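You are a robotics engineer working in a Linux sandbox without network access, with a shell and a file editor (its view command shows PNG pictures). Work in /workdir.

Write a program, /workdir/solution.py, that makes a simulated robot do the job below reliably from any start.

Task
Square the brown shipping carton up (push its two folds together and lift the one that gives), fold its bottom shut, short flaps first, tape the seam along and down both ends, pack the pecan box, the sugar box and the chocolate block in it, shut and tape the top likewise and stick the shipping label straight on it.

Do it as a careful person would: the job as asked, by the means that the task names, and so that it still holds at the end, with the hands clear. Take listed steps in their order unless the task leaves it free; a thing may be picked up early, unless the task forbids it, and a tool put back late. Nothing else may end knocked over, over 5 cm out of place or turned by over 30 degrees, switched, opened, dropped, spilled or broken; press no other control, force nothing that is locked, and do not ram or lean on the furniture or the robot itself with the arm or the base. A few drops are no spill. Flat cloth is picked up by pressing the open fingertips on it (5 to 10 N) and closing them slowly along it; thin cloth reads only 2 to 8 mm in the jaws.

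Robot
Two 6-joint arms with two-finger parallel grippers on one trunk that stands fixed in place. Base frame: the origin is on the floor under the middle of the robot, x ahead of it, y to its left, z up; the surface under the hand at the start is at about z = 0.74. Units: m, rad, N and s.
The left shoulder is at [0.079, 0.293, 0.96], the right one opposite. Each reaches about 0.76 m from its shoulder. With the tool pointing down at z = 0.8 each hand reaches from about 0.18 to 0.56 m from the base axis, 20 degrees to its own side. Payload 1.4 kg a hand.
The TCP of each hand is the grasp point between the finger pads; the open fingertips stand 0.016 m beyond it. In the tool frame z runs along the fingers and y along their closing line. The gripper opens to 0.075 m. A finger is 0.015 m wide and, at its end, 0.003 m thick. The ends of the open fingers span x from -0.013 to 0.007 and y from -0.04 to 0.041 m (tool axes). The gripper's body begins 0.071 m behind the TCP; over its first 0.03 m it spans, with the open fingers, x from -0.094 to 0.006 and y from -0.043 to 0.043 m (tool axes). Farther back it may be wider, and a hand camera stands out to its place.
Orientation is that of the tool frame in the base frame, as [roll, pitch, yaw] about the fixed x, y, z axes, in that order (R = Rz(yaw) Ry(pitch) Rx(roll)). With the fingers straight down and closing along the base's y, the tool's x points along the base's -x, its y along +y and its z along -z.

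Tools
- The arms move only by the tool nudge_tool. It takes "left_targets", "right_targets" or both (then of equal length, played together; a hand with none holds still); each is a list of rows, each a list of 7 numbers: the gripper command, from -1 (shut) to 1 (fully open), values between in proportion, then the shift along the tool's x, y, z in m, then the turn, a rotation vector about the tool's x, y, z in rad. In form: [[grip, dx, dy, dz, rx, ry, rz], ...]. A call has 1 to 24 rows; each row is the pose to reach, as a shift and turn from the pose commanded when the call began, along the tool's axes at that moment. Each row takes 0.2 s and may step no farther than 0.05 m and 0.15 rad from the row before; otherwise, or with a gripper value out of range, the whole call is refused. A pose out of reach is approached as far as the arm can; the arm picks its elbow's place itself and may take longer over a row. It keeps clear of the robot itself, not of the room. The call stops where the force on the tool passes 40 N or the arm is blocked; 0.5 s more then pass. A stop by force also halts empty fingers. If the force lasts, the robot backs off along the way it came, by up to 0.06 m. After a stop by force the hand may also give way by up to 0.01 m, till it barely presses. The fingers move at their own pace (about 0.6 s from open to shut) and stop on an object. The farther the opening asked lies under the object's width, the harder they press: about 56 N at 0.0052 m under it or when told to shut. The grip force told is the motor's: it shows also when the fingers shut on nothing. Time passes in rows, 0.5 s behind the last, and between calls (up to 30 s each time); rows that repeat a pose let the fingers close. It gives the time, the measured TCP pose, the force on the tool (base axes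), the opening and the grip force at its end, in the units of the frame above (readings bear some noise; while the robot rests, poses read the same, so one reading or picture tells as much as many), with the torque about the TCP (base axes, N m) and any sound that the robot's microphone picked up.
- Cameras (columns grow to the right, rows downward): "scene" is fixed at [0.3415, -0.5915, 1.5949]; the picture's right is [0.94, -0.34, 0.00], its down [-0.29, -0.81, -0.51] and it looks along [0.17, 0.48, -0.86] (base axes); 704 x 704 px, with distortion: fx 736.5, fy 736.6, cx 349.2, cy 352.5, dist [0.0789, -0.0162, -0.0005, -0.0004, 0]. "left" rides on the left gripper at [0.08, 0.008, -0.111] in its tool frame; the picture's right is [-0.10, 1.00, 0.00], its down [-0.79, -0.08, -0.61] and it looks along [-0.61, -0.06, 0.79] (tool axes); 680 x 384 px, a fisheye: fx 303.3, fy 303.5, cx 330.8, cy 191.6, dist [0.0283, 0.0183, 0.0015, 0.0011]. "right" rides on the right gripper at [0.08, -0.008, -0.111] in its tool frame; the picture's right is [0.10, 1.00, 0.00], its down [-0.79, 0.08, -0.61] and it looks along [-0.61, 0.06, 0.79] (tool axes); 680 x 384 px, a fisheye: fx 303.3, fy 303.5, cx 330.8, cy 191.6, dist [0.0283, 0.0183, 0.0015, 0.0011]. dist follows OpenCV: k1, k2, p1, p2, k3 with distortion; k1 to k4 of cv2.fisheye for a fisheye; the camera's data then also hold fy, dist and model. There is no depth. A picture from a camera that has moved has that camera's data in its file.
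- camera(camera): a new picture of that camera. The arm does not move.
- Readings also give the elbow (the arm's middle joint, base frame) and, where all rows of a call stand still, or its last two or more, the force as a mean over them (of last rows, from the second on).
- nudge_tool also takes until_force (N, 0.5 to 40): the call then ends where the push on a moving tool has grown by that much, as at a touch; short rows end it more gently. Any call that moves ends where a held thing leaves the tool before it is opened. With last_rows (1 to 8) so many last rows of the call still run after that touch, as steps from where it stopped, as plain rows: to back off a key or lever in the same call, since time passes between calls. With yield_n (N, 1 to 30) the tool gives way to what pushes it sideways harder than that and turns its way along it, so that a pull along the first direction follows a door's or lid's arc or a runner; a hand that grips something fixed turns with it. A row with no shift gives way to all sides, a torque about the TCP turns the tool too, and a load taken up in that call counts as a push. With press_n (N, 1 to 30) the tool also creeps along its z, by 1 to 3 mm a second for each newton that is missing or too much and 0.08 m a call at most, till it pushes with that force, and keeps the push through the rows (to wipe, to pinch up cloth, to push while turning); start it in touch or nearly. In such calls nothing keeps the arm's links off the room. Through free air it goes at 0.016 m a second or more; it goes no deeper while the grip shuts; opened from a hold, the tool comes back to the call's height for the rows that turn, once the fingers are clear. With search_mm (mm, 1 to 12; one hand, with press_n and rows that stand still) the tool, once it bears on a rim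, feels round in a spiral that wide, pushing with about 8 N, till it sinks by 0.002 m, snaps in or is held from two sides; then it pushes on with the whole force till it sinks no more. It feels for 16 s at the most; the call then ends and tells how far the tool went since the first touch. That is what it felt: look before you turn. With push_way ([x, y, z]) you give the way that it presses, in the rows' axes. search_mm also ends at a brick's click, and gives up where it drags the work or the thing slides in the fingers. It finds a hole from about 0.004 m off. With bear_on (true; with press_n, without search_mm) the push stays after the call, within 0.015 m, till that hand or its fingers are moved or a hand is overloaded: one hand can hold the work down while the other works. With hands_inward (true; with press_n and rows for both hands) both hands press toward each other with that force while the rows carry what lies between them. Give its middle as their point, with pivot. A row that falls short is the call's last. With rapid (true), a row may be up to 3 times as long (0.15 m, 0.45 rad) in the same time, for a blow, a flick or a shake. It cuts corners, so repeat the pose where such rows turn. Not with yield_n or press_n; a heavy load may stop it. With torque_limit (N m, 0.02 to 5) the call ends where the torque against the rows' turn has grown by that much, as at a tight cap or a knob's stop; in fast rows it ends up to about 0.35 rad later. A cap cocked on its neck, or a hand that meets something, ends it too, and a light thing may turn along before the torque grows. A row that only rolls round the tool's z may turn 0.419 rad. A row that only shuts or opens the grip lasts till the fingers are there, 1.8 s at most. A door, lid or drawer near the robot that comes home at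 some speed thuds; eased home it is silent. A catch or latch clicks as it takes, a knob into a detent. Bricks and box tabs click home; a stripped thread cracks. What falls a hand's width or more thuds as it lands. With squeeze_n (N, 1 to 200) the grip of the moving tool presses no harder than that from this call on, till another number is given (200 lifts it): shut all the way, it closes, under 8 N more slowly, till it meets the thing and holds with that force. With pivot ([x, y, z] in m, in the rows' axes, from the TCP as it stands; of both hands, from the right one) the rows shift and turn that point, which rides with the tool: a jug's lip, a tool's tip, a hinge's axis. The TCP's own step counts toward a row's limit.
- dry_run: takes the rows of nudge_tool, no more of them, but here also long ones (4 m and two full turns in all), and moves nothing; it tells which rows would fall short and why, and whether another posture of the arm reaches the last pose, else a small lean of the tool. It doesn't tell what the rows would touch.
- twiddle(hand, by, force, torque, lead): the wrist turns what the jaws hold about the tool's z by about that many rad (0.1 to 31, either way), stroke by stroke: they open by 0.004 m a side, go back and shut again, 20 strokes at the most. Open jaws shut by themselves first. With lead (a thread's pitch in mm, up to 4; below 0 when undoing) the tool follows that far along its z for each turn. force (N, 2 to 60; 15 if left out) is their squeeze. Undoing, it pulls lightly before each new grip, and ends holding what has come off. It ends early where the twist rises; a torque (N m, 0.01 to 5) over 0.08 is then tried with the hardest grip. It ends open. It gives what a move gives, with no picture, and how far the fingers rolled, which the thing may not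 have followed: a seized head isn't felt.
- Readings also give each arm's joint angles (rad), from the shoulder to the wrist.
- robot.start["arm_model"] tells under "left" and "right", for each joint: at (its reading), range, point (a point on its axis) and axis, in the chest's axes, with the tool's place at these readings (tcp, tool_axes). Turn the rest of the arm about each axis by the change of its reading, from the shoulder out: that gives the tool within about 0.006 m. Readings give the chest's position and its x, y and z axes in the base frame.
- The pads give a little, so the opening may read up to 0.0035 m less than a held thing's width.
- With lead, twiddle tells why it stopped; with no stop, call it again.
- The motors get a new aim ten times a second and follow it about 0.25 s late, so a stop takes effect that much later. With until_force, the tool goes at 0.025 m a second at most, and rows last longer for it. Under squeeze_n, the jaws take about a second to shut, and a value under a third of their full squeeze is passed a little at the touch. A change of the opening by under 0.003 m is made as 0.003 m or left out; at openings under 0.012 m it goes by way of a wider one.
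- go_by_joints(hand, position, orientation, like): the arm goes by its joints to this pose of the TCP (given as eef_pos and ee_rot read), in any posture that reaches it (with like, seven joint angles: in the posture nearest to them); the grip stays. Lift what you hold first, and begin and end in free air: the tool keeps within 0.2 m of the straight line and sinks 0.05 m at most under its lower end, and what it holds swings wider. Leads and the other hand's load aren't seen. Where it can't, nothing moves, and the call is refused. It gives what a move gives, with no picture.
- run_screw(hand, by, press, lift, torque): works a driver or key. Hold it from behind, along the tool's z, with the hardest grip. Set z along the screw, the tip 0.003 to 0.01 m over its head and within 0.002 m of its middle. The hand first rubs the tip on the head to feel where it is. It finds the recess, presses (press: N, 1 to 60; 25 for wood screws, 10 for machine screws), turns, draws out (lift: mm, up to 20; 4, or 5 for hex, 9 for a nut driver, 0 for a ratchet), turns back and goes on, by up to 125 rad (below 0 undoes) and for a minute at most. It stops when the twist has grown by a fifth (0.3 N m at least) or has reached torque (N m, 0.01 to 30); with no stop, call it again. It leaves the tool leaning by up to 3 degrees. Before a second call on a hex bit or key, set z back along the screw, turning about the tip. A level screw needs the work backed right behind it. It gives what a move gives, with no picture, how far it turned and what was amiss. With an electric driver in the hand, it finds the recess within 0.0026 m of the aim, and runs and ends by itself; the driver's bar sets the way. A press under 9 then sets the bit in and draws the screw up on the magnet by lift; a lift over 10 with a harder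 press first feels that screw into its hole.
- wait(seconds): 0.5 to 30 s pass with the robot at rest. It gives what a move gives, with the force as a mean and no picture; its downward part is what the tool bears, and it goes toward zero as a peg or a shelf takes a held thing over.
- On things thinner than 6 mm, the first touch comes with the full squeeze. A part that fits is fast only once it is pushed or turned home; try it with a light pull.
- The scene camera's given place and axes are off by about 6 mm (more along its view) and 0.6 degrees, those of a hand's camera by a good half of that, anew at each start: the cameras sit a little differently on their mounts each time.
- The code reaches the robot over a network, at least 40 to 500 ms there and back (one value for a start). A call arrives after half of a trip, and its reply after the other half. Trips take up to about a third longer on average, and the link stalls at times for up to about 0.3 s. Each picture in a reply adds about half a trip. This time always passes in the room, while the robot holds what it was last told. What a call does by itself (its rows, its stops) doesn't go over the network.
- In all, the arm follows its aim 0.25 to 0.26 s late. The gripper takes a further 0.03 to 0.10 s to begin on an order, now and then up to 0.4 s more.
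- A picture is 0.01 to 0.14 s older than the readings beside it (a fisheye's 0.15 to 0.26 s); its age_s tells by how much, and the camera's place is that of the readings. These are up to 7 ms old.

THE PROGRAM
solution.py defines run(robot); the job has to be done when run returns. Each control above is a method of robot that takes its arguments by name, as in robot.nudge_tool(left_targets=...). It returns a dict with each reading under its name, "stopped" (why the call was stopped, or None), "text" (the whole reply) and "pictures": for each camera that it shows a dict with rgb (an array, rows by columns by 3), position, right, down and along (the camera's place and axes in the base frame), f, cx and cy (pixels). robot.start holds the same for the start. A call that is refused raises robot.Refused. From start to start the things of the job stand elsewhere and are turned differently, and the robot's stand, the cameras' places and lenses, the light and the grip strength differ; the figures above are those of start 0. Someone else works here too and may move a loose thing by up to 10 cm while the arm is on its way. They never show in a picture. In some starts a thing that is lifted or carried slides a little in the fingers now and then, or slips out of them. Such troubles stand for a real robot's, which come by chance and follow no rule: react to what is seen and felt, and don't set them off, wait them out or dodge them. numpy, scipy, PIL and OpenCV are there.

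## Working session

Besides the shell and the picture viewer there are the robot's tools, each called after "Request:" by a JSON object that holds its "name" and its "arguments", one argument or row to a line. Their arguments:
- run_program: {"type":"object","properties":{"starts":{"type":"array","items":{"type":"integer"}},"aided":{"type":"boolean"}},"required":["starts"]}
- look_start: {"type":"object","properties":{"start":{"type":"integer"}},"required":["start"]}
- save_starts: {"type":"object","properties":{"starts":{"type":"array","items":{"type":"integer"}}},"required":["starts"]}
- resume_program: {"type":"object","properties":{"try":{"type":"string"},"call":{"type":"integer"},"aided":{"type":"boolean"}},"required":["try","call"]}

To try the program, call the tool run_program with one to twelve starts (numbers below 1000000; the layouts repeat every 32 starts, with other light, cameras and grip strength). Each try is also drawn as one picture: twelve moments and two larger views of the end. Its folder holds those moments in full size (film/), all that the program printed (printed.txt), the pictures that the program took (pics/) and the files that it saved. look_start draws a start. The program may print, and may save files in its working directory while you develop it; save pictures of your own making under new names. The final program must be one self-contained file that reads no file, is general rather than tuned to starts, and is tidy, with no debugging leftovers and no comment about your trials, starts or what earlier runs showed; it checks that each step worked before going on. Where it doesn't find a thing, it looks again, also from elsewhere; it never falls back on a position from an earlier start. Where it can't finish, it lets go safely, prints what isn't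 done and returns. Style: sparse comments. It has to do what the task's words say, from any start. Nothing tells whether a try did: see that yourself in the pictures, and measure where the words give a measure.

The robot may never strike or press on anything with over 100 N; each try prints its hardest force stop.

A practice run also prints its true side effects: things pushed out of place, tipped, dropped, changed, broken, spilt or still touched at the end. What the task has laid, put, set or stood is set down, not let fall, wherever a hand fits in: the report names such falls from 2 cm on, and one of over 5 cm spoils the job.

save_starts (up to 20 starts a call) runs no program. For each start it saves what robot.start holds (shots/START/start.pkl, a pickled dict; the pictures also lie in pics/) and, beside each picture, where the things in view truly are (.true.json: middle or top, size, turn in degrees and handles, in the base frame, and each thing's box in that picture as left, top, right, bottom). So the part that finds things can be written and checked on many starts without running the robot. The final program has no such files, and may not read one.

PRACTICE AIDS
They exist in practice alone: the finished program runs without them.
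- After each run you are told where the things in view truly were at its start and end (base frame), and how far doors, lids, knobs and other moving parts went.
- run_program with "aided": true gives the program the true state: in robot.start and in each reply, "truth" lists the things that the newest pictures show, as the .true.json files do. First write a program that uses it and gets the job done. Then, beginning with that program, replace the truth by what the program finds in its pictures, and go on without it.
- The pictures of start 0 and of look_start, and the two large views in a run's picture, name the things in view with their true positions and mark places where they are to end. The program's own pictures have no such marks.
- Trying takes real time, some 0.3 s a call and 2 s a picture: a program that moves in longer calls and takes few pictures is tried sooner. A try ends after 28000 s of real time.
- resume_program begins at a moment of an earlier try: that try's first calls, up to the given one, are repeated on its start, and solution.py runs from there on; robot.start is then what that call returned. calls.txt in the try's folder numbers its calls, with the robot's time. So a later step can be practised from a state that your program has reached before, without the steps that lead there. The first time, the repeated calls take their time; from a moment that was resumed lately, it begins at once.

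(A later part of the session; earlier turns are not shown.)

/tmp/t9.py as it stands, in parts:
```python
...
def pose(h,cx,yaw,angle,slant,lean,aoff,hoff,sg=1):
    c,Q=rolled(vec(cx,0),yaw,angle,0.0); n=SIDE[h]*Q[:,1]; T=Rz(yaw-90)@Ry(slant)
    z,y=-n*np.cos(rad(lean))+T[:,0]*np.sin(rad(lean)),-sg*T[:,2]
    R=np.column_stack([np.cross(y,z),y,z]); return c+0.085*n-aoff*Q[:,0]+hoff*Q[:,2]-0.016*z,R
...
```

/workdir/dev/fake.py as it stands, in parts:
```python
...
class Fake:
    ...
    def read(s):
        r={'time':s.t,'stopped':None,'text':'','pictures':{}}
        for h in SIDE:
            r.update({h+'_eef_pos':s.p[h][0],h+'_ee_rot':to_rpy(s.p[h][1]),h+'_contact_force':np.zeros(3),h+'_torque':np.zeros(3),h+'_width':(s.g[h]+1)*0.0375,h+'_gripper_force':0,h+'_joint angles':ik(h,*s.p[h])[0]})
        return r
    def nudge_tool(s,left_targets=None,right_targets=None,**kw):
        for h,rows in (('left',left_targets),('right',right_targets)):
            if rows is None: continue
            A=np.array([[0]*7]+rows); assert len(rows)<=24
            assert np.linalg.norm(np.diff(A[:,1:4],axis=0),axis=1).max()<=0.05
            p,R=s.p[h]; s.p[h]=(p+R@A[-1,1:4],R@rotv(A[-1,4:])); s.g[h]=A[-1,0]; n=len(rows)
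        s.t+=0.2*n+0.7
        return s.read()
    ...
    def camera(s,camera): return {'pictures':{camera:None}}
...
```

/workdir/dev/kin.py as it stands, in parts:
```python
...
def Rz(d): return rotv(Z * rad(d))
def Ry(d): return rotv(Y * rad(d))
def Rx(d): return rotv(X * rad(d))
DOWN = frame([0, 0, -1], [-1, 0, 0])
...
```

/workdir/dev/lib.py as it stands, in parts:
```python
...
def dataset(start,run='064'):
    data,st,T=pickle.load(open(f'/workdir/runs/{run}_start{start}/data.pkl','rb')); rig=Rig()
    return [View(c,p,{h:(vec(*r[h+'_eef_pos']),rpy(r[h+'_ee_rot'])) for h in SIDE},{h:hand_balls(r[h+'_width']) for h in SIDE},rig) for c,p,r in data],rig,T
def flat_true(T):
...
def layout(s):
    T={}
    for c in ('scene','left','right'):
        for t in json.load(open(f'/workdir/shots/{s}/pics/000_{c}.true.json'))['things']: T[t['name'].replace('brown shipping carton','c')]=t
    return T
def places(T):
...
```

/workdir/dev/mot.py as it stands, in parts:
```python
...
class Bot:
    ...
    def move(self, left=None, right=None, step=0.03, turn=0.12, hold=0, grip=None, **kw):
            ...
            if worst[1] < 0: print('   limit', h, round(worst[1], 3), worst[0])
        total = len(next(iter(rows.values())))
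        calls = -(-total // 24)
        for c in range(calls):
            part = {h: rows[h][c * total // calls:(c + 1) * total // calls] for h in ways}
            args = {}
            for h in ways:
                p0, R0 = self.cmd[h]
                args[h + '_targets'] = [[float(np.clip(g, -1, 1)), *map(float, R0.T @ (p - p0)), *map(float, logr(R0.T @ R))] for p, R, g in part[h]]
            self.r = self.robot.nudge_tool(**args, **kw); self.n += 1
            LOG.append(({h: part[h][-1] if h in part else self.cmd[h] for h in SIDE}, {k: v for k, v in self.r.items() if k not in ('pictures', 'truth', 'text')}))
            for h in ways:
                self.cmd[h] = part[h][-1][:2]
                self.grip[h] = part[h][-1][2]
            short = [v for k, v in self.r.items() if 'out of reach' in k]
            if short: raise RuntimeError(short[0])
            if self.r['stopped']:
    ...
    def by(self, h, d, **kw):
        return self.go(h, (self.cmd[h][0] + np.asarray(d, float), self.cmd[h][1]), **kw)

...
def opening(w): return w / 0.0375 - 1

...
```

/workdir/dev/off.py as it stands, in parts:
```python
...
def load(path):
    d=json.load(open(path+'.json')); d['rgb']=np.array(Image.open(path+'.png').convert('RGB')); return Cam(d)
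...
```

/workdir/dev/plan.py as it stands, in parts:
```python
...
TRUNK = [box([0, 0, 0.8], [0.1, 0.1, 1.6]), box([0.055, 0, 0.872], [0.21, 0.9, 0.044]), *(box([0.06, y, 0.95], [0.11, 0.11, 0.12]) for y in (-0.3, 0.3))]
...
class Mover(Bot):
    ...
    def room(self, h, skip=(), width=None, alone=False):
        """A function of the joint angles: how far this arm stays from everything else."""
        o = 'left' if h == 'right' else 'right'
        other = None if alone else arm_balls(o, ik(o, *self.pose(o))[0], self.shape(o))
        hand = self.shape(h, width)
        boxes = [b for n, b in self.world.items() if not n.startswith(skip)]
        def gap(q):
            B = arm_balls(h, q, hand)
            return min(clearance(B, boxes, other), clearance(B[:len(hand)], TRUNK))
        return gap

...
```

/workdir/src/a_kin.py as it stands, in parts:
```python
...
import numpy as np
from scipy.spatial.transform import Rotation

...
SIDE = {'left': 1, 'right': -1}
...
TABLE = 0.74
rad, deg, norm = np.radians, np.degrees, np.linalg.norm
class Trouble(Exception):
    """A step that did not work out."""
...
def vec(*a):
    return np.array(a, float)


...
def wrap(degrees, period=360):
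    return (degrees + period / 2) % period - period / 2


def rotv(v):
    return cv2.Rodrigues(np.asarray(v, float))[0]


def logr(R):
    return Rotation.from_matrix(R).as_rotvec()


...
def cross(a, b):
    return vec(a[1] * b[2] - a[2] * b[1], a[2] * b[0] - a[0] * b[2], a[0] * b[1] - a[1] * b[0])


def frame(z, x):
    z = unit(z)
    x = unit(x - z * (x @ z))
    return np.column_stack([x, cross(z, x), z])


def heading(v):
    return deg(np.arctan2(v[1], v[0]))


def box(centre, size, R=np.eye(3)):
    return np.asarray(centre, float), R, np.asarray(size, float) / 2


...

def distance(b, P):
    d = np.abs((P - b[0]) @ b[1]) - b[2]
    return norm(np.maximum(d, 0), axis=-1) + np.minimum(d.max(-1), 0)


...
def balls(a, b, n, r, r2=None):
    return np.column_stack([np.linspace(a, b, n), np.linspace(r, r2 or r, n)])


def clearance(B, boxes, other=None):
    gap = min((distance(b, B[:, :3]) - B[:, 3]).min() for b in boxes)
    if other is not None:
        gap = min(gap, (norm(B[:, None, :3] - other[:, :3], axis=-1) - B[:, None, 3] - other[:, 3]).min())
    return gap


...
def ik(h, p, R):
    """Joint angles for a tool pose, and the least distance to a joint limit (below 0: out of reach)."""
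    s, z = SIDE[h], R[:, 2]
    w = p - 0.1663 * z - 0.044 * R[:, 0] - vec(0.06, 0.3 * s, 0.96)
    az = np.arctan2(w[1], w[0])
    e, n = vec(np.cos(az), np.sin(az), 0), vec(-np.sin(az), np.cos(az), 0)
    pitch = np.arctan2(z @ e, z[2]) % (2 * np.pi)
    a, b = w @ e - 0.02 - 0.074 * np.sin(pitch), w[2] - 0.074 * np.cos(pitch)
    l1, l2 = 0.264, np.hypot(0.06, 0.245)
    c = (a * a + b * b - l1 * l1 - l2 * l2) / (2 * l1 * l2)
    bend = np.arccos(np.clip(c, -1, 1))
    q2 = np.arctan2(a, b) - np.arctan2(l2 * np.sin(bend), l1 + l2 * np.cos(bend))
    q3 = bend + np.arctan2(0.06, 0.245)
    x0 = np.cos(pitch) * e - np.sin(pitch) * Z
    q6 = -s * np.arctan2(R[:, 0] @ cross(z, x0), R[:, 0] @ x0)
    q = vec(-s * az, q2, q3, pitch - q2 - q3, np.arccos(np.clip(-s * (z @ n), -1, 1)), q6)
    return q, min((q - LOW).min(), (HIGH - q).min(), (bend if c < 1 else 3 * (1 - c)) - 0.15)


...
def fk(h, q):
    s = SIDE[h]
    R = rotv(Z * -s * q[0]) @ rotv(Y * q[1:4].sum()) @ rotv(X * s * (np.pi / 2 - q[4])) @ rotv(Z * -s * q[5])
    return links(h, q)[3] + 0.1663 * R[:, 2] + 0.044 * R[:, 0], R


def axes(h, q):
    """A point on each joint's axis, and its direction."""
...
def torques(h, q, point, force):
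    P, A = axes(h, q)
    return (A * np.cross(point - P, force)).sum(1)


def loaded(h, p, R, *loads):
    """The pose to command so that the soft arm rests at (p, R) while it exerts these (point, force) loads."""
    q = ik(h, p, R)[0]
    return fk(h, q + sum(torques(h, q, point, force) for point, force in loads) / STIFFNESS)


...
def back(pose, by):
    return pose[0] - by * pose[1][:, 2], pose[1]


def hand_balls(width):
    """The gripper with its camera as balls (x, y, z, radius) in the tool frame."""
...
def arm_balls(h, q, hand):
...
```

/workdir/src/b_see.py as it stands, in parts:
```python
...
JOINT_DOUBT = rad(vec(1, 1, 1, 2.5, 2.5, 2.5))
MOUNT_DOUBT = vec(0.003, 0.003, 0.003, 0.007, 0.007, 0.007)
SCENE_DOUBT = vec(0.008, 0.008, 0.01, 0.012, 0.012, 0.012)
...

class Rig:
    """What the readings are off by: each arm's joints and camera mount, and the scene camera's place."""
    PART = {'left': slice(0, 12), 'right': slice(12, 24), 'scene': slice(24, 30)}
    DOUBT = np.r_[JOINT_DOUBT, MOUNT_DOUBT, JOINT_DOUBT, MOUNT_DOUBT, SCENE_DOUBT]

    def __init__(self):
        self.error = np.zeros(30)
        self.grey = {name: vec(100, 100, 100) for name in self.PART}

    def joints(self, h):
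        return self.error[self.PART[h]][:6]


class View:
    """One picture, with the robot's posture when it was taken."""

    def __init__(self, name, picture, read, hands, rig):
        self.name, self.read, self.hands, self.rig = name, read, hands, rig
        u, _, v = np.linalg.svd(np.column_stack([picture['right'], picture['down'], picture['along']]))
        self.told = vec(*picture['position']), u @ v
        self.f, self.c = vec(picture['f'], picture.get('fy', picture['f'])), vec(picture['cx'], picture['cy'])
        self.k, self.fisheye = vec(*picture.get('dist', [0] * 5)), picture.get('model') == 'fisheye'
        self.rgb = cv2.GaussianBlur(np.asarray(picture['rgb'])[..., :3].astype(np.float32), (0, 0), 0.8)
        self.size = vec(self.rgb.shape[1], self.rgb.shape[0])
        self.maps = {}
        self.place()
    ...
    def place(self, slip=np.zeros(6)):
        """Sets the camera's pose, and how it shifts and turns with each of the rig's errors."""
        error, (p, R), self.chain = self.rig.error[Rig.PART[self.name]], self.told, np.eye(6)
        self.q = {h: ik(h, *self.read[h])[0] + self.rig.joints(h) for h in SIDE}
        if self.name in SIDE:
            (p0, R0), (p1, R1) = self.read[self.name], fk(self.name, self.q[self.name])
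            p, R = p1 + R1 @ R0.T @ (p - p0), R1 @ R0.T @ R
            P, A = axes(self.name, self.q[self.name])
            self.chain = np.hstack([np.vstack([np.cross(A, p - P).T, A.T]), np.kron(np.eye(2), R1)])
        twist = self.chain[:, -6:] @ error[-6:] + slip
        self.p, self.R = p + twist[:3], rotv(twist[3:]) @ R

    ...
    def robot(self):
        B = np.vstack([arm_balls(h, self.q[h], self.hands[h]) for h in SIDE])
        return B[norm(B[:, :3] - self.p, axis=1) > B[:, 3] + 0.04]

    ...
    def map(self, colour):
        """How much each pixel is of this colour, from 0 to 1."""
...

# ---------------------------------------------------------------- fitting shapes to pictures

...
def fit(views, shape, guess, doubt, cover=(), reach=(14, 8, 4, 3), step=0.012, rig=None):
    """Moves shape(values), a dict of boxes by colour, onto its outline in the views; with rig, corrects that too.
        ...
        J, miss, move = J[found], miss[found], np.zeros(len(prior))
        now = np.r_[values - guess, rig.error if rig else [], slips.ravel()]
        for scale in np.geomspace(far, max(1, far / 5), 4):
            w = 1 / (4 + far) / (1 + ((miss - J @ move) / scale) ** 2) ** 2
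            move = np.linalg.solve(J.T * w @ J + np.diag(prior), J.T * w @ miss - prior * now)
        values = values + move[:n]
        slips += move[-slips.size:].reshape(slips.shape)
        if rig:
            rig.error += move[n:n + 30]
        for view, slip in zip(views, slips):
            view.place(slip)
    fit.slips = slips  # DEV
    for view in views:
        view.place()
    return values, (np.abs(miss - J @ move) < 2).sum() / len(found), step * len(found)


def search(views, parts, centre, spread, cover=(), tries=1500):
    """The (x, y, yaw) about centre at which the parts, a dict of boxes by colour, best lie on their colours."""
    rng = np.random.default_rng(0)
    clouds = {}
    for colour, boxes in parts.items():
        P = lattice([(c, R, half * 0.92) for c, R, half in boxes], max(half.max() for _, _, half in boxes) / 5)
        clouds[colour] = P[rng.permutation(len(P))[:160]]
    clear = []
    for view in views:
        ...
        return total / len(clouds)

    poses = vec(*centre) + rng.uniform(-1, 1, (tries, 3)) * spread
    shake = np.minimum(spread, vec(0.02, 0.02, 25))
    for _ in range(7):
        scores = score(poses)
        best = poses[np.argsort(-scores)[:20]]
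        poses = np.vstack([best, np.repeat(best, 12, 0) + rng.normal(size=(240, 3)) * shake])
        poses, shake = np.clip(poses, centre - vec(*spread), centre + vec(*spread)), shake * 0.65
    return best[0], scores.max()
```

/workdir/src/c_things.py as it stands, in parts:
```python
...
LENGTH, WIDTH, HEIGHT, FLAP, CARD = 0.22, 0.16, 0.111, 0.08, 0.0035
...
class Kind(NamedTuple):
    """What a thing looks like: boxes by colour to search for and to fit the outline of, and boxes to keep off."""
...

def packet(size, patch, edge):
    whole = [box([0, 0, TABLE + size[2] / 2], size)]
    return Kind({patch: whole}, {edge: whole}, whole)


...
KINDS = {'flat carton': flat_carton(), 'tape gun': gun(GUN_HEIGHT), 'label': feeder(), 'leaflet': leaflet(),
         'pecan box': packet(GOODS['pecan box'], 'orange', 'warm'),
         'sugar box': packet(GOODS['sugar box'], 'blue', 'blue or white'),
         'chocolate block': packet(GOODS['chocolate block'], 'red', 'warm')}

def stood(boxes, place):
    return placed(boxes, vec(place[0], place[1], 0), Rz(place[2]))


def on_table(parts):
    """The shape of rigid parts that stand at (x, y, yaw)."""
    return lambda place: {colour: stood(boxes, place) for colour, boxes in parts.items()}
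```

```bash
cd /workdir; python3 - <<'E'
s=open('src/a_kin.py').read()
s=s.replace('''def loaded(h''','''def own_weight(h, q):
    """Roughly the torques that the arm's weight puts on its joints."""
    P, A = axes(h, q)
    p, R = fk(h, q)
    middles = np.array([(P[1] + P[2]) / 2, (P[2] + P[3]) / 2, (P[3] + P[4]) / 2, p + R @ vec(-0.04, 0, -0.11)])
    borne = vec(14, 10, 4.5, 8) * (np.arange(6)[:, None] < [2, 3, 4, 6])
    levers = borne @ middles - borne.sum(1)[:, None] * P
    return A[:, 1] * levers[:, 0] - A[:, 0] * levers[:, 1]


def loaded(h''',1)
s=s.replace('''def clearance(B, boxes, other=None):
    gap = min((distance(b, B[:, :3]) - B[:, 3]).min() for b in boxes)
    if other is not None:
        gap = min(gap, (norm(B[:, None, :3] - other[:, :3], axis=-1) - B[:, None, 3] - other[:, 3]).min())
    return gap
''','''def apart(A, B):
    """The gap between two sets of balls."""
    return (cdist(A[:, :3], B[:, :3]) - A[:, 3:] - B[:, 3]).min()
''')
s=s.replace('''def distance(b, P):
    d = np.abs((P - b[0]) @ b[1]) - b[2]
    return norm(np.maximum(d, 0), axis=-1) + np.minimum(d.max(-1), 0)
''','''def distance(boxes, P):
    """How far each point lies outside the nearest box."""
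    c, R, half = (np.array(column) for column in zip(*boxes))
    d = np.abs((P - c[:, None]) @ R) - half[:, None]
    return (norm(np.maximum(d, 0), axis=-1) + np.minimum(d.max(-1), 0)).min(0)
''')
s=s.replace("from scipy.spatial.transform","from scipy.spatial.distance import cdist\nfrom scipy.spatial.transform")
open('src/a_kin.py','w').write(s)
s=open('src/b_see.py').read()
s=s.replace('''MOUNT_DOUBT =''','''SAG_DOUBT = rad(vec(0.01, 0.06, 0.08, 1, 0.7, 0.5))
MOUNT_DOUBT =''',1)
s=s[:s.index('class Rig:')]+'''class Rig:
    """What the readings are off by: each arm's joint zeros, sag and camera mount, and the scene camera's place."""
    PART = {'left': slice(0, 18), 'right': slice(18, 36), 'scene': slice(36, 42)}
    DOUBT = np.r_[np.tile(np.r_[JOINT_DOUBT, SAG_DOUBT, MOUNT_DOUBT], 2), SCENE_DOUBT]

    def __init__(self):
        self.error = np.zeros(len(self.DOUBT))
        self.grey = {name: vec(100, 100, 100) for name in self.PART}

    def offsets(self, h, q):
        error = self.error[self.PART[h]]
        return error[:6] + error[6:12] * own_weight(h, q)

    def joints(self, h, read):
        """The true joint angles at a pose as the robot reads it."""
        q = ik(h, *read)[0]
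        return q + self.offsets(h, q)

    def reading(self, h, pose):
        """What the robot reads at a true pose."""
        q = ik(h, *pose)[0]
        return fk(h, q - self.offsets(h, q - self.offsets(h, q)))


'''+s[s.index('class View:'):]
s=s.replace("{h: ik(h, *self.read[h])[0] + self.rig.joints(h) for h in SIDE}","{h: self.rig.joints(h, self.read[h]) for h in SIDE}")
s=s.replace('''            self.chain = np.hstack([np.vstack([np.cross(A, p - P).T, A.T]), np.kron(np.eye(2), R1)])
''','''            turns = np.vstack([np.cross(A, p - P).T, A.T])
            self.chain = np.hstack([turns, turns * own_weight(self.name, self.q[self.name]), np.kron(np.eye(2), R1)])
''')
s=s.replace("move[n:n + 30]","move[n:-slips.size]")
s=s.replace("def search(views, parts, centre, spread, cover=(), tries=1500):","def search(views, parts, centre, spread, tries=1500):")
s=s.replace("poses, shake = np.clip(poses, centre - vec(*spread), centre + vec(*spread)), shake * 0.65","poses, shake = np.clip(poses, np.subtract(centre, spread), np.add(centre, spread)), shake * 0.65")
open('src/b_see.py','w').write(s)
s=open('src/c_things.py').read()
s=s.replace('''def packet(size, patch, edge):
    whole = [box([0, 0, TABLE + size[2] / 2], size)]
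    return Kind({patch: whole}, {edge: whole}, whole)''','''def packet(size, patch, edge):
    whole = [box([0, 0, TABLE + size[2] / 2], size)]
    return Kind({patch: whole, edge: whole}, {edge: whole}, whole)''')
open('src/c_things.py','w').write(s)
E
cat > /tmp/t3.py <<'E'
exec(open('/workdir/dev/lib.py').read())
AREA={'flat carton':((0.45,0,0),(0.2,0.2,60)),'tape gun':((0.5,-0.32,0),(0.2,0.25,180)),'label':((0.57,0.3,0),(0.2,0.25,45)),'leaflet':((0.72,0,0),(0.2,0.3,35)),'pecan box':((0.42,0.3,0),(0.25,0.28,90)),'chocolate block':((0.42,0.3,0),(0.25,0.28,90)),'sugar box':((0.42,-0.3,0),(0.25,0.28,90))}
for s in (4,6,13,19,21,30):
    V,rig,T=dataset(s); tr={**places(layout(s)),**places(T)}
    k=KINDS['flat carton']; t0=time.time()
    g,sc=search([V[0],V[1],V[10]],k.patches,*map(np.array,AREA['flat carton']))
    val,q,L=fit(V,on_table(k.edges),g,vec(0.05,0.05,10),reach=(40,30,20,12,6,4,3),rig=rig)
    print(s,'carton',(val-tr['flat carton']).round(3),round(q,2),round(time.time()-t0,1))
    at={'flat carton':val}
    for n,k in list(KINDS.items())[1:]:
        g,sc=search(V,k.patches,*map(np.array,AREA[n]))
        at[n],q,L=fit(V,on_table(k.edges),g,vec(0.02,0.02,10),step=0.008,reach=(10,6,4,3))
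    del at['leaflet']
    def shape(v):
        out={}
        for n,p in zip(at,v.reshape(-1,3)):
            for c,b in KINDS[n].edges.items(): out.setdefault(c,[]).extend(stood(b,p))
        return out
    val,q,L=fit(V,shape,np.ravel(list(at.values())),np.tile(vec(0.03,0.03,10),len(at)),reach=(6,4,3),rig=rig)
    print('   q %.2f %.0fs'%(q,time.time()-t0),' '.join('%s %s'%(n[:3],((p-tr[n])*(1e3,1e3,0)+wrap(p[2]-tr[n][2],180)*Z).round().astype(int)) for n,p in zip(at,val.reshape(-1,3)) if n in tr))
E
python3 /tmp/t3.py
```

```text
4 carton [-0.007  0.004 -0.129] 0.89 0.8
   q 0.86 13s fla [-6  4  0] tap [-7  6  1] lab [-6  3  0] pec [-4  3  0] sug [-5  4  0] cho [ 129 -227  -41]
6 carton [-0.002 -0.004 -0.896] 0.88 0.9
   q 0.86 13s fla [-3 -6 -1] tap [-8 -4  0] lab [-5 -9  0] pec [ -1 -10   0] sug [-6 -3  0] cho [ 0 -5 -2]
13 carton [-0.002  0.002  0.552] 0.91 0.8
   q 0.88 12s fla [-1  2  1] tap [-1  8  1] lab [-6  3  0] pec [-2  2  0] sug [ 1  2 -2] cho [-3  1  1]
19 carton [-0.017 -0.006 -0.563] 0.9 0.8
   q 0.86 12s fla [-18  -6  -1] lab [-13  -7   0] pec [ 114 -320    9] sug [-18  -2   0] cho [-12  -6  -1]
21 carton [-0.011  0.002  0.827] 0.89 0.8
   q 0.84 12s fla [-12   0   1] tap [-10   3   1] lab [-16   2   1] pec [-16   0   1] sug [-2 -6 14] cho [-13  -1   1]
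30 carton [-0.003  0.002  1.094] 0.9 0.8
   q 0.88 12s fla [-3  0  1] tap [-1  4  2] lab [-8  1  0] pec [-5  0  0] sug [ 0 -1  0] cho [ 168 -228  -62]
```

```bash
cd /workdir; python3 - <<'E'
s=open('src/c_things.py').read()
s=s.replace('''def packet(size, patch, edge):
    whole = [box([0, 0, TABLE + size[2] / 2], size)]
    return Kind({patch: whole, edge: whole}, {edge: whole}, whole)''','''def packet(size, patches, edge):
    whole = [box([0, 0, TABLE + size[2] / 2], size)]
    return Kind(dict.fromkeys(patches, whole), {edge: whole}, whole)''')
s=s.replace("'orange', 'warm')","['orange'], 'warm')").replace("'red', 'warm')","['red'], 'warm')").replace("'blue', 'blue or white')","['blue', 'blue or white'], 'blue or white')")
s+='''FLAPS = 'left', 'right', 'near', 'far'
OPEN, TUCKED, SHUT = (0, 0, 0, 0), (90, 90, 0, 0), (90, 90, 90, 90)


class Carton(NamedTuple):
    """The squared carton with its flaps' angles. Its axes: v across the seam, u along it, and toward the upper end."""
    c: np.ndarray
    R: np.ndarray
    upper: tuple
    lower: tuple
    skew: float = 0.0

    @property
    def v(self):
        return self.R[:, 0]

    @property
    def u(self):
        return self.R[:, 1]

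    @property
    def place(self):
        yaw = heading(self.v) if abs(self.v[2]) < 0.7 else heading(self.u) - 90
        return vec(*self.c[:2], yaw)

    def at(self, v, u, z):
        """A point, from the middle of the upper end."""
        return self.c + self.R @ vec(v, u, HEIGHT / 2 + z)

    def flap(self, name, angle, end=1):
        """The middle of a flap's hinge, the way from there to its free edge, and its outer normal."""
        s, askew, up = 1 if name in ('left', 'far') else -1, self.R @ Rz(self.skew), end * self.R[:, 2]
        if name in SIDE:
            hinge, out = s * (LENGTH + CARD) / 2 * self.u + (HEIGHT / 2 - CARD) * up, s * askew[:, 1]
        else:
            hinge, out = s * (WIDTH + CARD) / 2 * askew[:, 0] + HEIGHT / 2 * up, s * self.v
        return self.c + hinge, cos(angle) * up - sin(angle) * out, cos(angle) * out + sin(angle) * up

    def plates(self):
        boxes = []
        for name, upper, lower in zip(FLAPS, self.upper, self.lower):
            wide = WIDTH if name in SIDE else LENGTH
            hinge, d, n = self.flap(name, 0)
            boxes.append(box(hinge - d * ((hinge - self.c) @ d), [HEIGHT, wide + CARD, CARD], frame(n, d)))
            for end, angle in ((1, upper), (-1, lower)):
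                hinge, d, n = self.flap(name, angle, end)
                boxes.append(box(hinge + d * FLAP / 2, [FLAP, wide, CARD], frame(n, d)))
        return boxes

    def put(self, place, tilt=None, clear=0.0):
        """The same carton at (x, y, yaw), its lowest edge this far over the table."""
        tilt = Rz(-self.place[2]) @ self.R if tilt is None else tilt
        k = self._replace(c=vec(place[0], place[1], 0), R=Rz(place[2]) @ tilt)
        lowest = min(c[2] - np.abs(R[2]) @ half for c, R, half in k.plates())
        return k._replace(c=k.c + (TABLE + clear - lowest) * Z)


def carton(place, tilt, upper, lower):
    return Carton(vec(0, 0, 0), np.eye(3), upper, lower).put(place, tilt)


STANDING, LYING, ON_END = np.eye(3), Ry(-90), Rx(-90)


'''
open('src/c_things.py','w').write(s)
E
cat > src/d_body.py <<'E'
# ---------------------------------------------------------------- moving

EMPTY = np.zeros((0, 4))
FRICTION = vec(0.3, 0.5, 0.5, 0.06, 0.04, 0.04)
JOINT_REACH = vec(0.45, 0.45, 0.35, 0.25, 0.2, 0.1)


class Slipped(Trouble):
    """What a hand held has left it."""


def margin(h, poses):
    return min(ik(h, *pose)[1] for pose in poses)


def find_way(q0, q1, room, want):
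    """Joint angles by which to pass from q0 to q1 so that room(q) stays over want, or over what the ends have."""
    ends = [(q, room(q) - 0.003) for q in (q0, q1)]

    def span(a, b):
        return norm((a - b) * JOINT_REACH)

    def free(a, b):
        n = int(span(a, b) / 0.015) + 1
        between = (a + (b - a) * i / n for i in sorted(range(1, n + 1), key=lambda i: -(i & -i)))
        return all(room(q) > min(want, *(gap + 0.15 * span(q, end) for end, gap in ends)) for q in between)

    if free(q0, q1):
        return [q1]
    rng, trees = np.random.default_rng(0), [[[q0]], [[q1]]]
    for turn in range(1500):
        this, that = trees[turn % 2], trees[1 - turn % 2]
        aim = np.clip(q0 + (q1 - q0) * rng.random() + rng.normal(size=6) * 0.45, LOW + 0.15, HIGH - 0.15)
        branch = min(this, key=lambda way: span(way[-1], aim))
        q = branch[-1] + (aim - branch[-1]) * min(1, rng.choice([0.04, 0.15]) / span(branch[-1], aim))
        if q[2] < 0.45 or not free(branch[-1], q):
            continue
        this.append(branch + [q])
        rest = min(that, key=lambda way: span(way[-1], q))
        if free(q, rest[-1]):
            way, short, i = (this[-1] + rest[::-1])[::1 - 2 * (turn % 2)], [], 0
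            while i < len(way) - 1:
                i = next(j for j in range(len(way) - 1, i, -1) if j == i + 1 or free(way[i], way[j]))
                short.append(way[i])
            return short
    return None


class Body:
    """Moves the arms in true poses, round what is known to be in the way."""

    def __init__(self, robot):
        self.robot, self.rig, self.reply, self.heard = robot, Rig(), robot.start, ''
        self.sent = {h: self.read(h) for h in SIDE}
        self.opening = {h: self.width(h) for h in SIDE}
        self.load = dict.fromkeys(SIDE, EMPTY)
        self.world = {'table': [box([0.77, 0, TABLE - 0.05], [1.2, 2, 0.1])]}

    def read(self, h):
        return vec(*self.reply[h + '_eef_pos']), Rotation.from_euler('xyz', self.reply[h + '_ee_rot']).as_matrix()

    def pose(self, h):
        return fk(h, self.rig.joints(h, self.read(h)))

    def aim(self, h):
        return fk(h, self.rig.joints(h, self.sent[h]))

    def tip(self, h, at=TIP):
        p, R = self.pose(h)
        return p + R @ at

    def width(self, h):
        return self.reply[h + '_width']

    def push(self, h, point, *known):
        """The force that the arm exerts at this point, from how far its joints trail their aim."""
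        q = ik(h, *self.read(h))[0]
        spare = (ik(h, *self.sent[h])[0] - q) * STIFFNESS - sum(torques(h, q, *load) for load in known)
        return np.linalg.lstsq(np.column_stack([torques(h, q, point, e) / FRICTION for e in np.eye(3)]), spare / FRICTION, rcond=None)[0]

    def wait(self, seconds):
        self.reply = self.robot.wait(seconds=seconds)

    def rows(self, ways, step, turn):
        """The poses of both hands in steps, as the robot has to read them."""
        rows, at = {h: [] for h in ways}, {h: self.aim(h) for h in ways}
        for i in range(max(map(len, ways.values()))):
            to = {h: way[min(i, len(way) - 1)] for h, way in ways.items()}
            spin = {h: logr(to[h][1] @ at[h][1].T) for h in ways}
            n = int(max(max(norm(to[h][0] - at[h][0]) / step, norm(spin[h]) / turn) for h in ways) - 1e-6) + 1
            for h, (p, R) in at.items():
                poses = [(p + (to[h][0] - p) * t, rotv(spin[h] * t) @ R) for t in np.arange(1, n + 1) / n]
                if margin(h, poses) < -0.12:
                    raise Trouble(f'the {h} hand cannot reach {to[h][0].round(2)}')
                rows[h] += [self.rig.reading(h, pose) for pose in poses]
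            at = to
        return rows

    def move(self, ways, step=0.015, turn=0.1, opening=None, **options):
        """Takes each hand through its list of poses; the jaws go to their new opening along the way."""
        rows, before = self.rows(ways, step, turn), dict(self.opening)
        total = max(map(len, rows.values()))
        for part in np.array_split(np.arange(total), -(-total // 24)):
            targets = {}
            for h in ways:
                (p, R), widths = self.sent[h], np.linspace(before[h], (opening or before).get(h, before[h]), total + 1)[1:]
                targets[h + '_targets'] = [vec(np.clip(widths[i] / 0.0375 - 1, -1, 1), *R.T @ (rows[h][i][0] - p),
                                               *logr(R.T @ rows[h][i][1])).tolist() for i in part]
                self.opening[h] = widths[part[-1]]
            self.reply = self.robot.nudge_tool(**targets, **options)
            self.heard += str(self.reply.get('heard') or '')
            self.sent.update({h: rows[h][part[-1]] for h in ways})
            why = self.reply['stopped'] or next((text for key, text in self.reply.items() if 'out of reach' in key), None)
            if why:
                idle = {h: [self.aim(h)] for h in SIDE if h not in ways and self.reply['stopped']}
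                self.sent = {h: self.read(h) if h in ways or h in idle else self.sent[h] for h in SIDE}
                if any(norm(self.aim(h)[0] - way[0][0]) > 0.01 for h, way in idle.items()):
                    self.move({**{h: [self.aim(h)] for h in ways}, **idle})
                raise (Slipped if 'left the tool' in str(why) else Trouble)(why)

    def go(self, h, *poses, opening=None, **options):
        self.move({h: poses}, opening=None if opening is None else {h: opening}, **options)

    def jaws(self, h, opening, **options):
        self.go(h, self.aim(h), opening=opening, **options)

    def settle(self, h, pose):
        """Goes to a pose through free air, and makes up for most of what the joints' friction leaves."""
        self.go(h, pose)
        p, R = self.pose(h)
        self.go(h, (pose[0] + 0.7 * np.clip(pose[0] - p, -0.008, 0.008), pose[1]))

    def shape(self, h, width=None):
        return np.vstack([hand_balls(self.width(h) if width is None else width), self.load[h]])

    def boxes(self, *but):
        return [b for name, boxes in self.world.items() if name not in but for b in boxes]

    def room(self, h, but=(), width=None, alone=False):
        """A function of the joint angles: how far this arm stays from everything else."""
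        hand, boxes, o = self.shape(h, width), self.boxes(*but), OTHER[h]
        other = arm_balls(o, ik(o, *self.pose(o))[0], self.shape(o))

        def gap(q):
            B = arm_balls(h, q, hand)
            return min((distance(boxes, B[:, :3]) - B[:, 3]).min(), 1 if alone else apart(B, other),
                       (distance(TRUNK, B[:len(hand), :3]) - B[:len(hand), 3]).min())
        return gap

    def ease(self, h, poses, but=(), width=None):
        """One figure, in m, for how well poses keep off things and off the joints' limits."""
        solved = [ik(h, *pose) for pose in poses]
        least = 0.1 * (min(m for _, m in solved) - 0.03)
        if least < 0:
            return least - 0.05
        room = self.room(h, but, width, alone=True)
        return min(least, *(room(q) for q, _ in solved))

    def travel(self, h, pose, opening=None):
        """Takes a hand to a pose by a free way."""
        if opening is not None and abs(opening - self.opening[h]) > 0.003:
            self.jaws(h, opening)
        q0, (q1, spare), room = ik(h, *self.aim(h))[0], ik(h, *pose), self.room(h)
        if norm((q1 - q0) * JOINT_REACH) < 0.002:
            return
        way = spare > 0 and (find_way(q0, q1, room, 0.03) or find_way(q0, q1, room, 0.01))
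        if not way:
            raise Trouble(f'the {h} hand has no free way to {pose[0].round(2)}')
        poses = [self.aim(h)]
        for a, b in zip([q0] + way, way):
            fine = [fk(h, q) for q in np.linspace(a, b, int(np.abs(b - a).max() / 0.01) + 2)]
            for this, (p, R) in zip(fine, fine[1:]):
                if norm(p - poses[-1][0]) > 0.04 or norm(logr(R @ poses[-1][1].T)) > 0.135:
                    poses.append(this)
            poses.append(fine[-1])
        self.go(h, *poses[1:], step=0.045, turn=0.14)

    def withdraw(self, h, by=0.05, opening=None):
        """Lets off the push and backs the hand away along its fingers."""
        if opening is not None:
            self.go(h, self.pose(h))
            self.jaws(h, opening)
        pose = self.pose(h)
        self.go(h, next((back(pose, d) for d in (by, by / 2) if margin(h, [back(pose, d)]) > 0), pose), step=0.02)


E
cat > src/e_look.py <<'E'
# ---------------------------------------------------------------- looking

EYE = vec(0.08, 0, -0.111)
WHERE = {'flat carton': ((0.45, 0, 0), (0.2, 0.22, 60)), 'leaflet': ((0.72, 0, 0), (0.2, 0.3, 35)),
         'label': ((0.57, 0.3, 0), (0.22, 0.25, 60)), 'tape gun': ((0.5, -0.3, 0), (0.25, 0.32, 180)),
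         'pecan box': ((0.43, 0.2, 0), (0.27, 0.38, 100)), 'chocolate block': ((0.43, 0.2, 0), (0.27, 0.38, 100)),
         'sugar box': ((0.43, -0.2, 0), (0.27, 0.38, 100))}
ROUND_TRIP = (70, 35, 0.5, 0), (70, 35, 0.42, -50), (20, 50, 0.34, -50), (20, 50, 0.34, 0), (45, 35, 0.42, 50), (70, 50, 0.34, 50)


def around(h, target, bearing, rise, far, spin=0):
    """The pose in which the hand's camera has the target in the free half of its picture."""
    d = Rz(-SIDE[h] * bearing) @ Ry(rise) @ X
    R = frame(d, -Z) @ Rz(SIDE[h] * spin) @ Ry(25.6)
    return target - far * d - R @ EYE, R


class Looker(Body):
    """Finds the things with the cameras."""

    def __init__(self, robot):
        super().__init__(robot)
        self.places, self.carton = {}, None

    def shoot(self, name):
        picture = self.robot.camera(camera=name)['pictures'][name]
        return View(name, picture, {h: self.read(h) for h in SIDE}, {h: self.shape(h) for h in SIDE}, self.rig)

    def vantage(self, h, target, far, attempt):
        """A pose within reach that shows the target; each attempt prefers another side."""
        want = vec(*((65, 35), (25, 45), (95, 30), (0, 60))[attempt % 4], far * 300)
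        options = itertools.product(range(-45, 121, 15), (20, 35, 45, 60, 75), far * vec(0.7, 0.85, 1, 1.2) * 300)
        room = self.room(h)
        for bearing, rise, reach in sorted(options, key=lambda option: norm((option - want) * (0.6, 1, 1))):
            pose = around(h, target, bearing, rise, reach / 300)
            q, spare = ik(h, *pose)
            if spare > 0.15 and room(q) > 0.04:
                return pose
        raise Trouble(f'the {h} hand has no place to look from')

    def watch(self, target, hands=SIDE, far=0.45, attempt=0):
        for h in sorted(hands, key=lambda h: -SIDE[h] * self.pose(h)[0][1], reverse=True):
            self.travel(h, self.vantage(h, target, far, attempt))
        return [self.shoot(name) for name in ('scene', *hands)]

    def note(self, name, place):
        self.places[name], self.world[name] = place, stood(KINDS[name].solid, place)

    def match(self, name, views, guess):
        """The thing's place if the views show it near the guess."""
        place, share, length = fit(views, on_table(KINDS[name].edges), guess, vec(0.02, 0.02, 12), self.boxes(name, 'table'),
                                   (16, 10, 6, 4, 3), 0.008)
        self.log_match(name, guess, place, share, length)  # DEV
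        if share > (0.4 if name == 'leaflet' else 0.6) and share * length > 0.12:
            self.note(name, place)
            return place
        return None

    def seek(self, name, views):
        guess = search(views, KINDS[name].patches, *WHERE[name])
        return next((p for turn in (0, 30, -30) if (p := self.match(name, views, guess + turn * Z)) is not None), None)

    def find(self, name, hands, views=()):
        """Looks for a thing, from ever other places, and gives (x, y, yaw)."""
        for attempt in range(-bool(views), 4):
            if attempt >= 0:
                about = self.places[name] if name in self.places and attempt < 2 else WHERE[name][0]
                views = self.watch(vec(*about[:2], TABLE + 0.03), hands, 0.45 if len(hands) > 1 else 0.36, attempt)
            place = self.seek(name, views)
            if place is not None:
                return place
        raise Trouble(f'the {name} is not to be seen')

    def calibrate(self):
        """Looks at the flat carton from many postures, and learns from that what the readings are off by."""
        self.world['unknown'] = [box([0.5, 0, TABLE], [0.5, 1.1, 0.16]), box([0.75, 0, 0.87], [0.2, 0.7, 0.27])]
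        middle, kind = vec(0.44, 0, TABLE + 0.02), KINDS['flat carton']
        for h in SIDE:
            self.travel(h, around(h, middle, *ROUND_TRIP[0]), 0.075)
        for _ in range(3):
            views = [self.shoot(name) for name in ('scene', *SIDE)]
            for h, s in SIDE.items():
                low = [(vec(x, s * y, z), Rz(-s * yaw) @ Ry(-pitch) @ DOWN)
                       for x, y, z, yaw, pitch in ((0.42, 0.15, 0.88, 0, 20), (0.45, 0.05, 0.89, 75, 15), (0.38, 0.1, 0.9, 30, 45))]
                for pose in [around(h, middle, *view) for view in ROUND_TRIP[1:]] + low:
                    self.travel(h, pose)
                    views.append(self.shoot(h))
                self.travel(h, around(h, middle, *ROUND_TRIP[0]))
            guess = search(views[:3], kind.patches, *WHERE['flat carton'])
            place, share, _ = fit(views, on_table(kind.edges), guess, vec(0.05, 0.05, 10), reach=(40, 30, 20, 12, 6, 4, 3), rig=self.rig)
            self.log_match('flat carton', guess, place, share, 0)  # DEV
            if share > 0.75:
                self.note('flat carton', place)
                for name in list(WHERE)[1:]:
                    self.find(name, ['left' if WHERE[name][0][1] > 0 else 'right'], views)
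                del self.world['unknown']
                return
            self.rig.error[:] = 0
        raise Trouble('the flat carton is not to be seen')

    def expect(self, k):
        self.carton, self.world['carton'] = k, k.plates()

    def match_carton(self, views, k, skew=3.0, flaps=4.0, spread=(0.13, 0.13, 35)):
        """The carton that the views show near k, and the share of its outline that they bear out."""
        guess = k.place
        if spread:
            guess = search(views, {'card': k.put(vec(0, 0, 0)).plates()}, guess, spread, 500)

        def shaped(v):
            return k._replace(skew=v[3], upper=tuple(v[4:8])).put(v[:3])

        def shape(v):
            return {'warm': shaped(v)._replace(lower=tuple(v[8:])).plates()}

        doubt = np.r_[0.02, 0.02, 10, skew, np.broadcast_to(flaps, 4), [0.1 if angle else 4 for angle in k.lower]]
        values, share, length = fit(views, shape, np.r_[guess, k.skew, k.upper, k.lower], doubt, self.boxes('carton', 'table'), (20, 12, 8, 5, 3))
        self.log_carton(guess, shaped(values), share, length)  # DEV
        return shaped(values), share * min(1, length / 0.3)

    def see_carton(self, *expected, hands=SIDE, **doubts):
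        """Looks at the carton, and gives the index of the expected state that fits it best."""
        for attempt in range(3):
            views = self.watch(self.carton.c, hands, attempt=attempt)
            fits = []
            for k in expected:
                fits.append(self.match_carton(views, k, **doubts))
                if fits[-1][1] > 0.75:
                    break
            best = max(range(len(fits)), key=lambda i: fits[i][1])
            if fits[best][1] > 0.55:
                self.expect(fits[best][0])
                return best
        raise Trouble('the carton is not as expected')


E
python3 - <<'E'
s=open('/workdir/src/b_see.py').read()
s=s.replace("    return best[0], scores.max()\n","    return best[0]\n")
open('/workdir/src/b_see.py','w').write(s)
import pickle,numpy as np
from scipy.spatial.transform import Rotation
for st in (4,6,13,19,21,30):
    L=pickle.load(open(f'/workdir/runs/064_start{st}/log.pkl','rb'))
    E={h:np.array([np.r_[(np.array(r[h+'_eef_pos'])-c[h][0])*1e3,np.degrees((Rotation.from_euler('xyz',r[h+'_ee_rot'])*Rotation.from_matrix(c[h][1].T)).as_rotvec())] for c,r in L[2:]]) for h in ('left','right')}
    print(st,*[np.abs(e).max(0).round(1) for e in E.values()])
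E
```

```text
Traceback (most recent call last):
  File "<stdin>", line 7, in <module>
FileNotFoundError: [Errno 2] No such file or directory: '/workdir/runs/064_start4/log.pkl'
```

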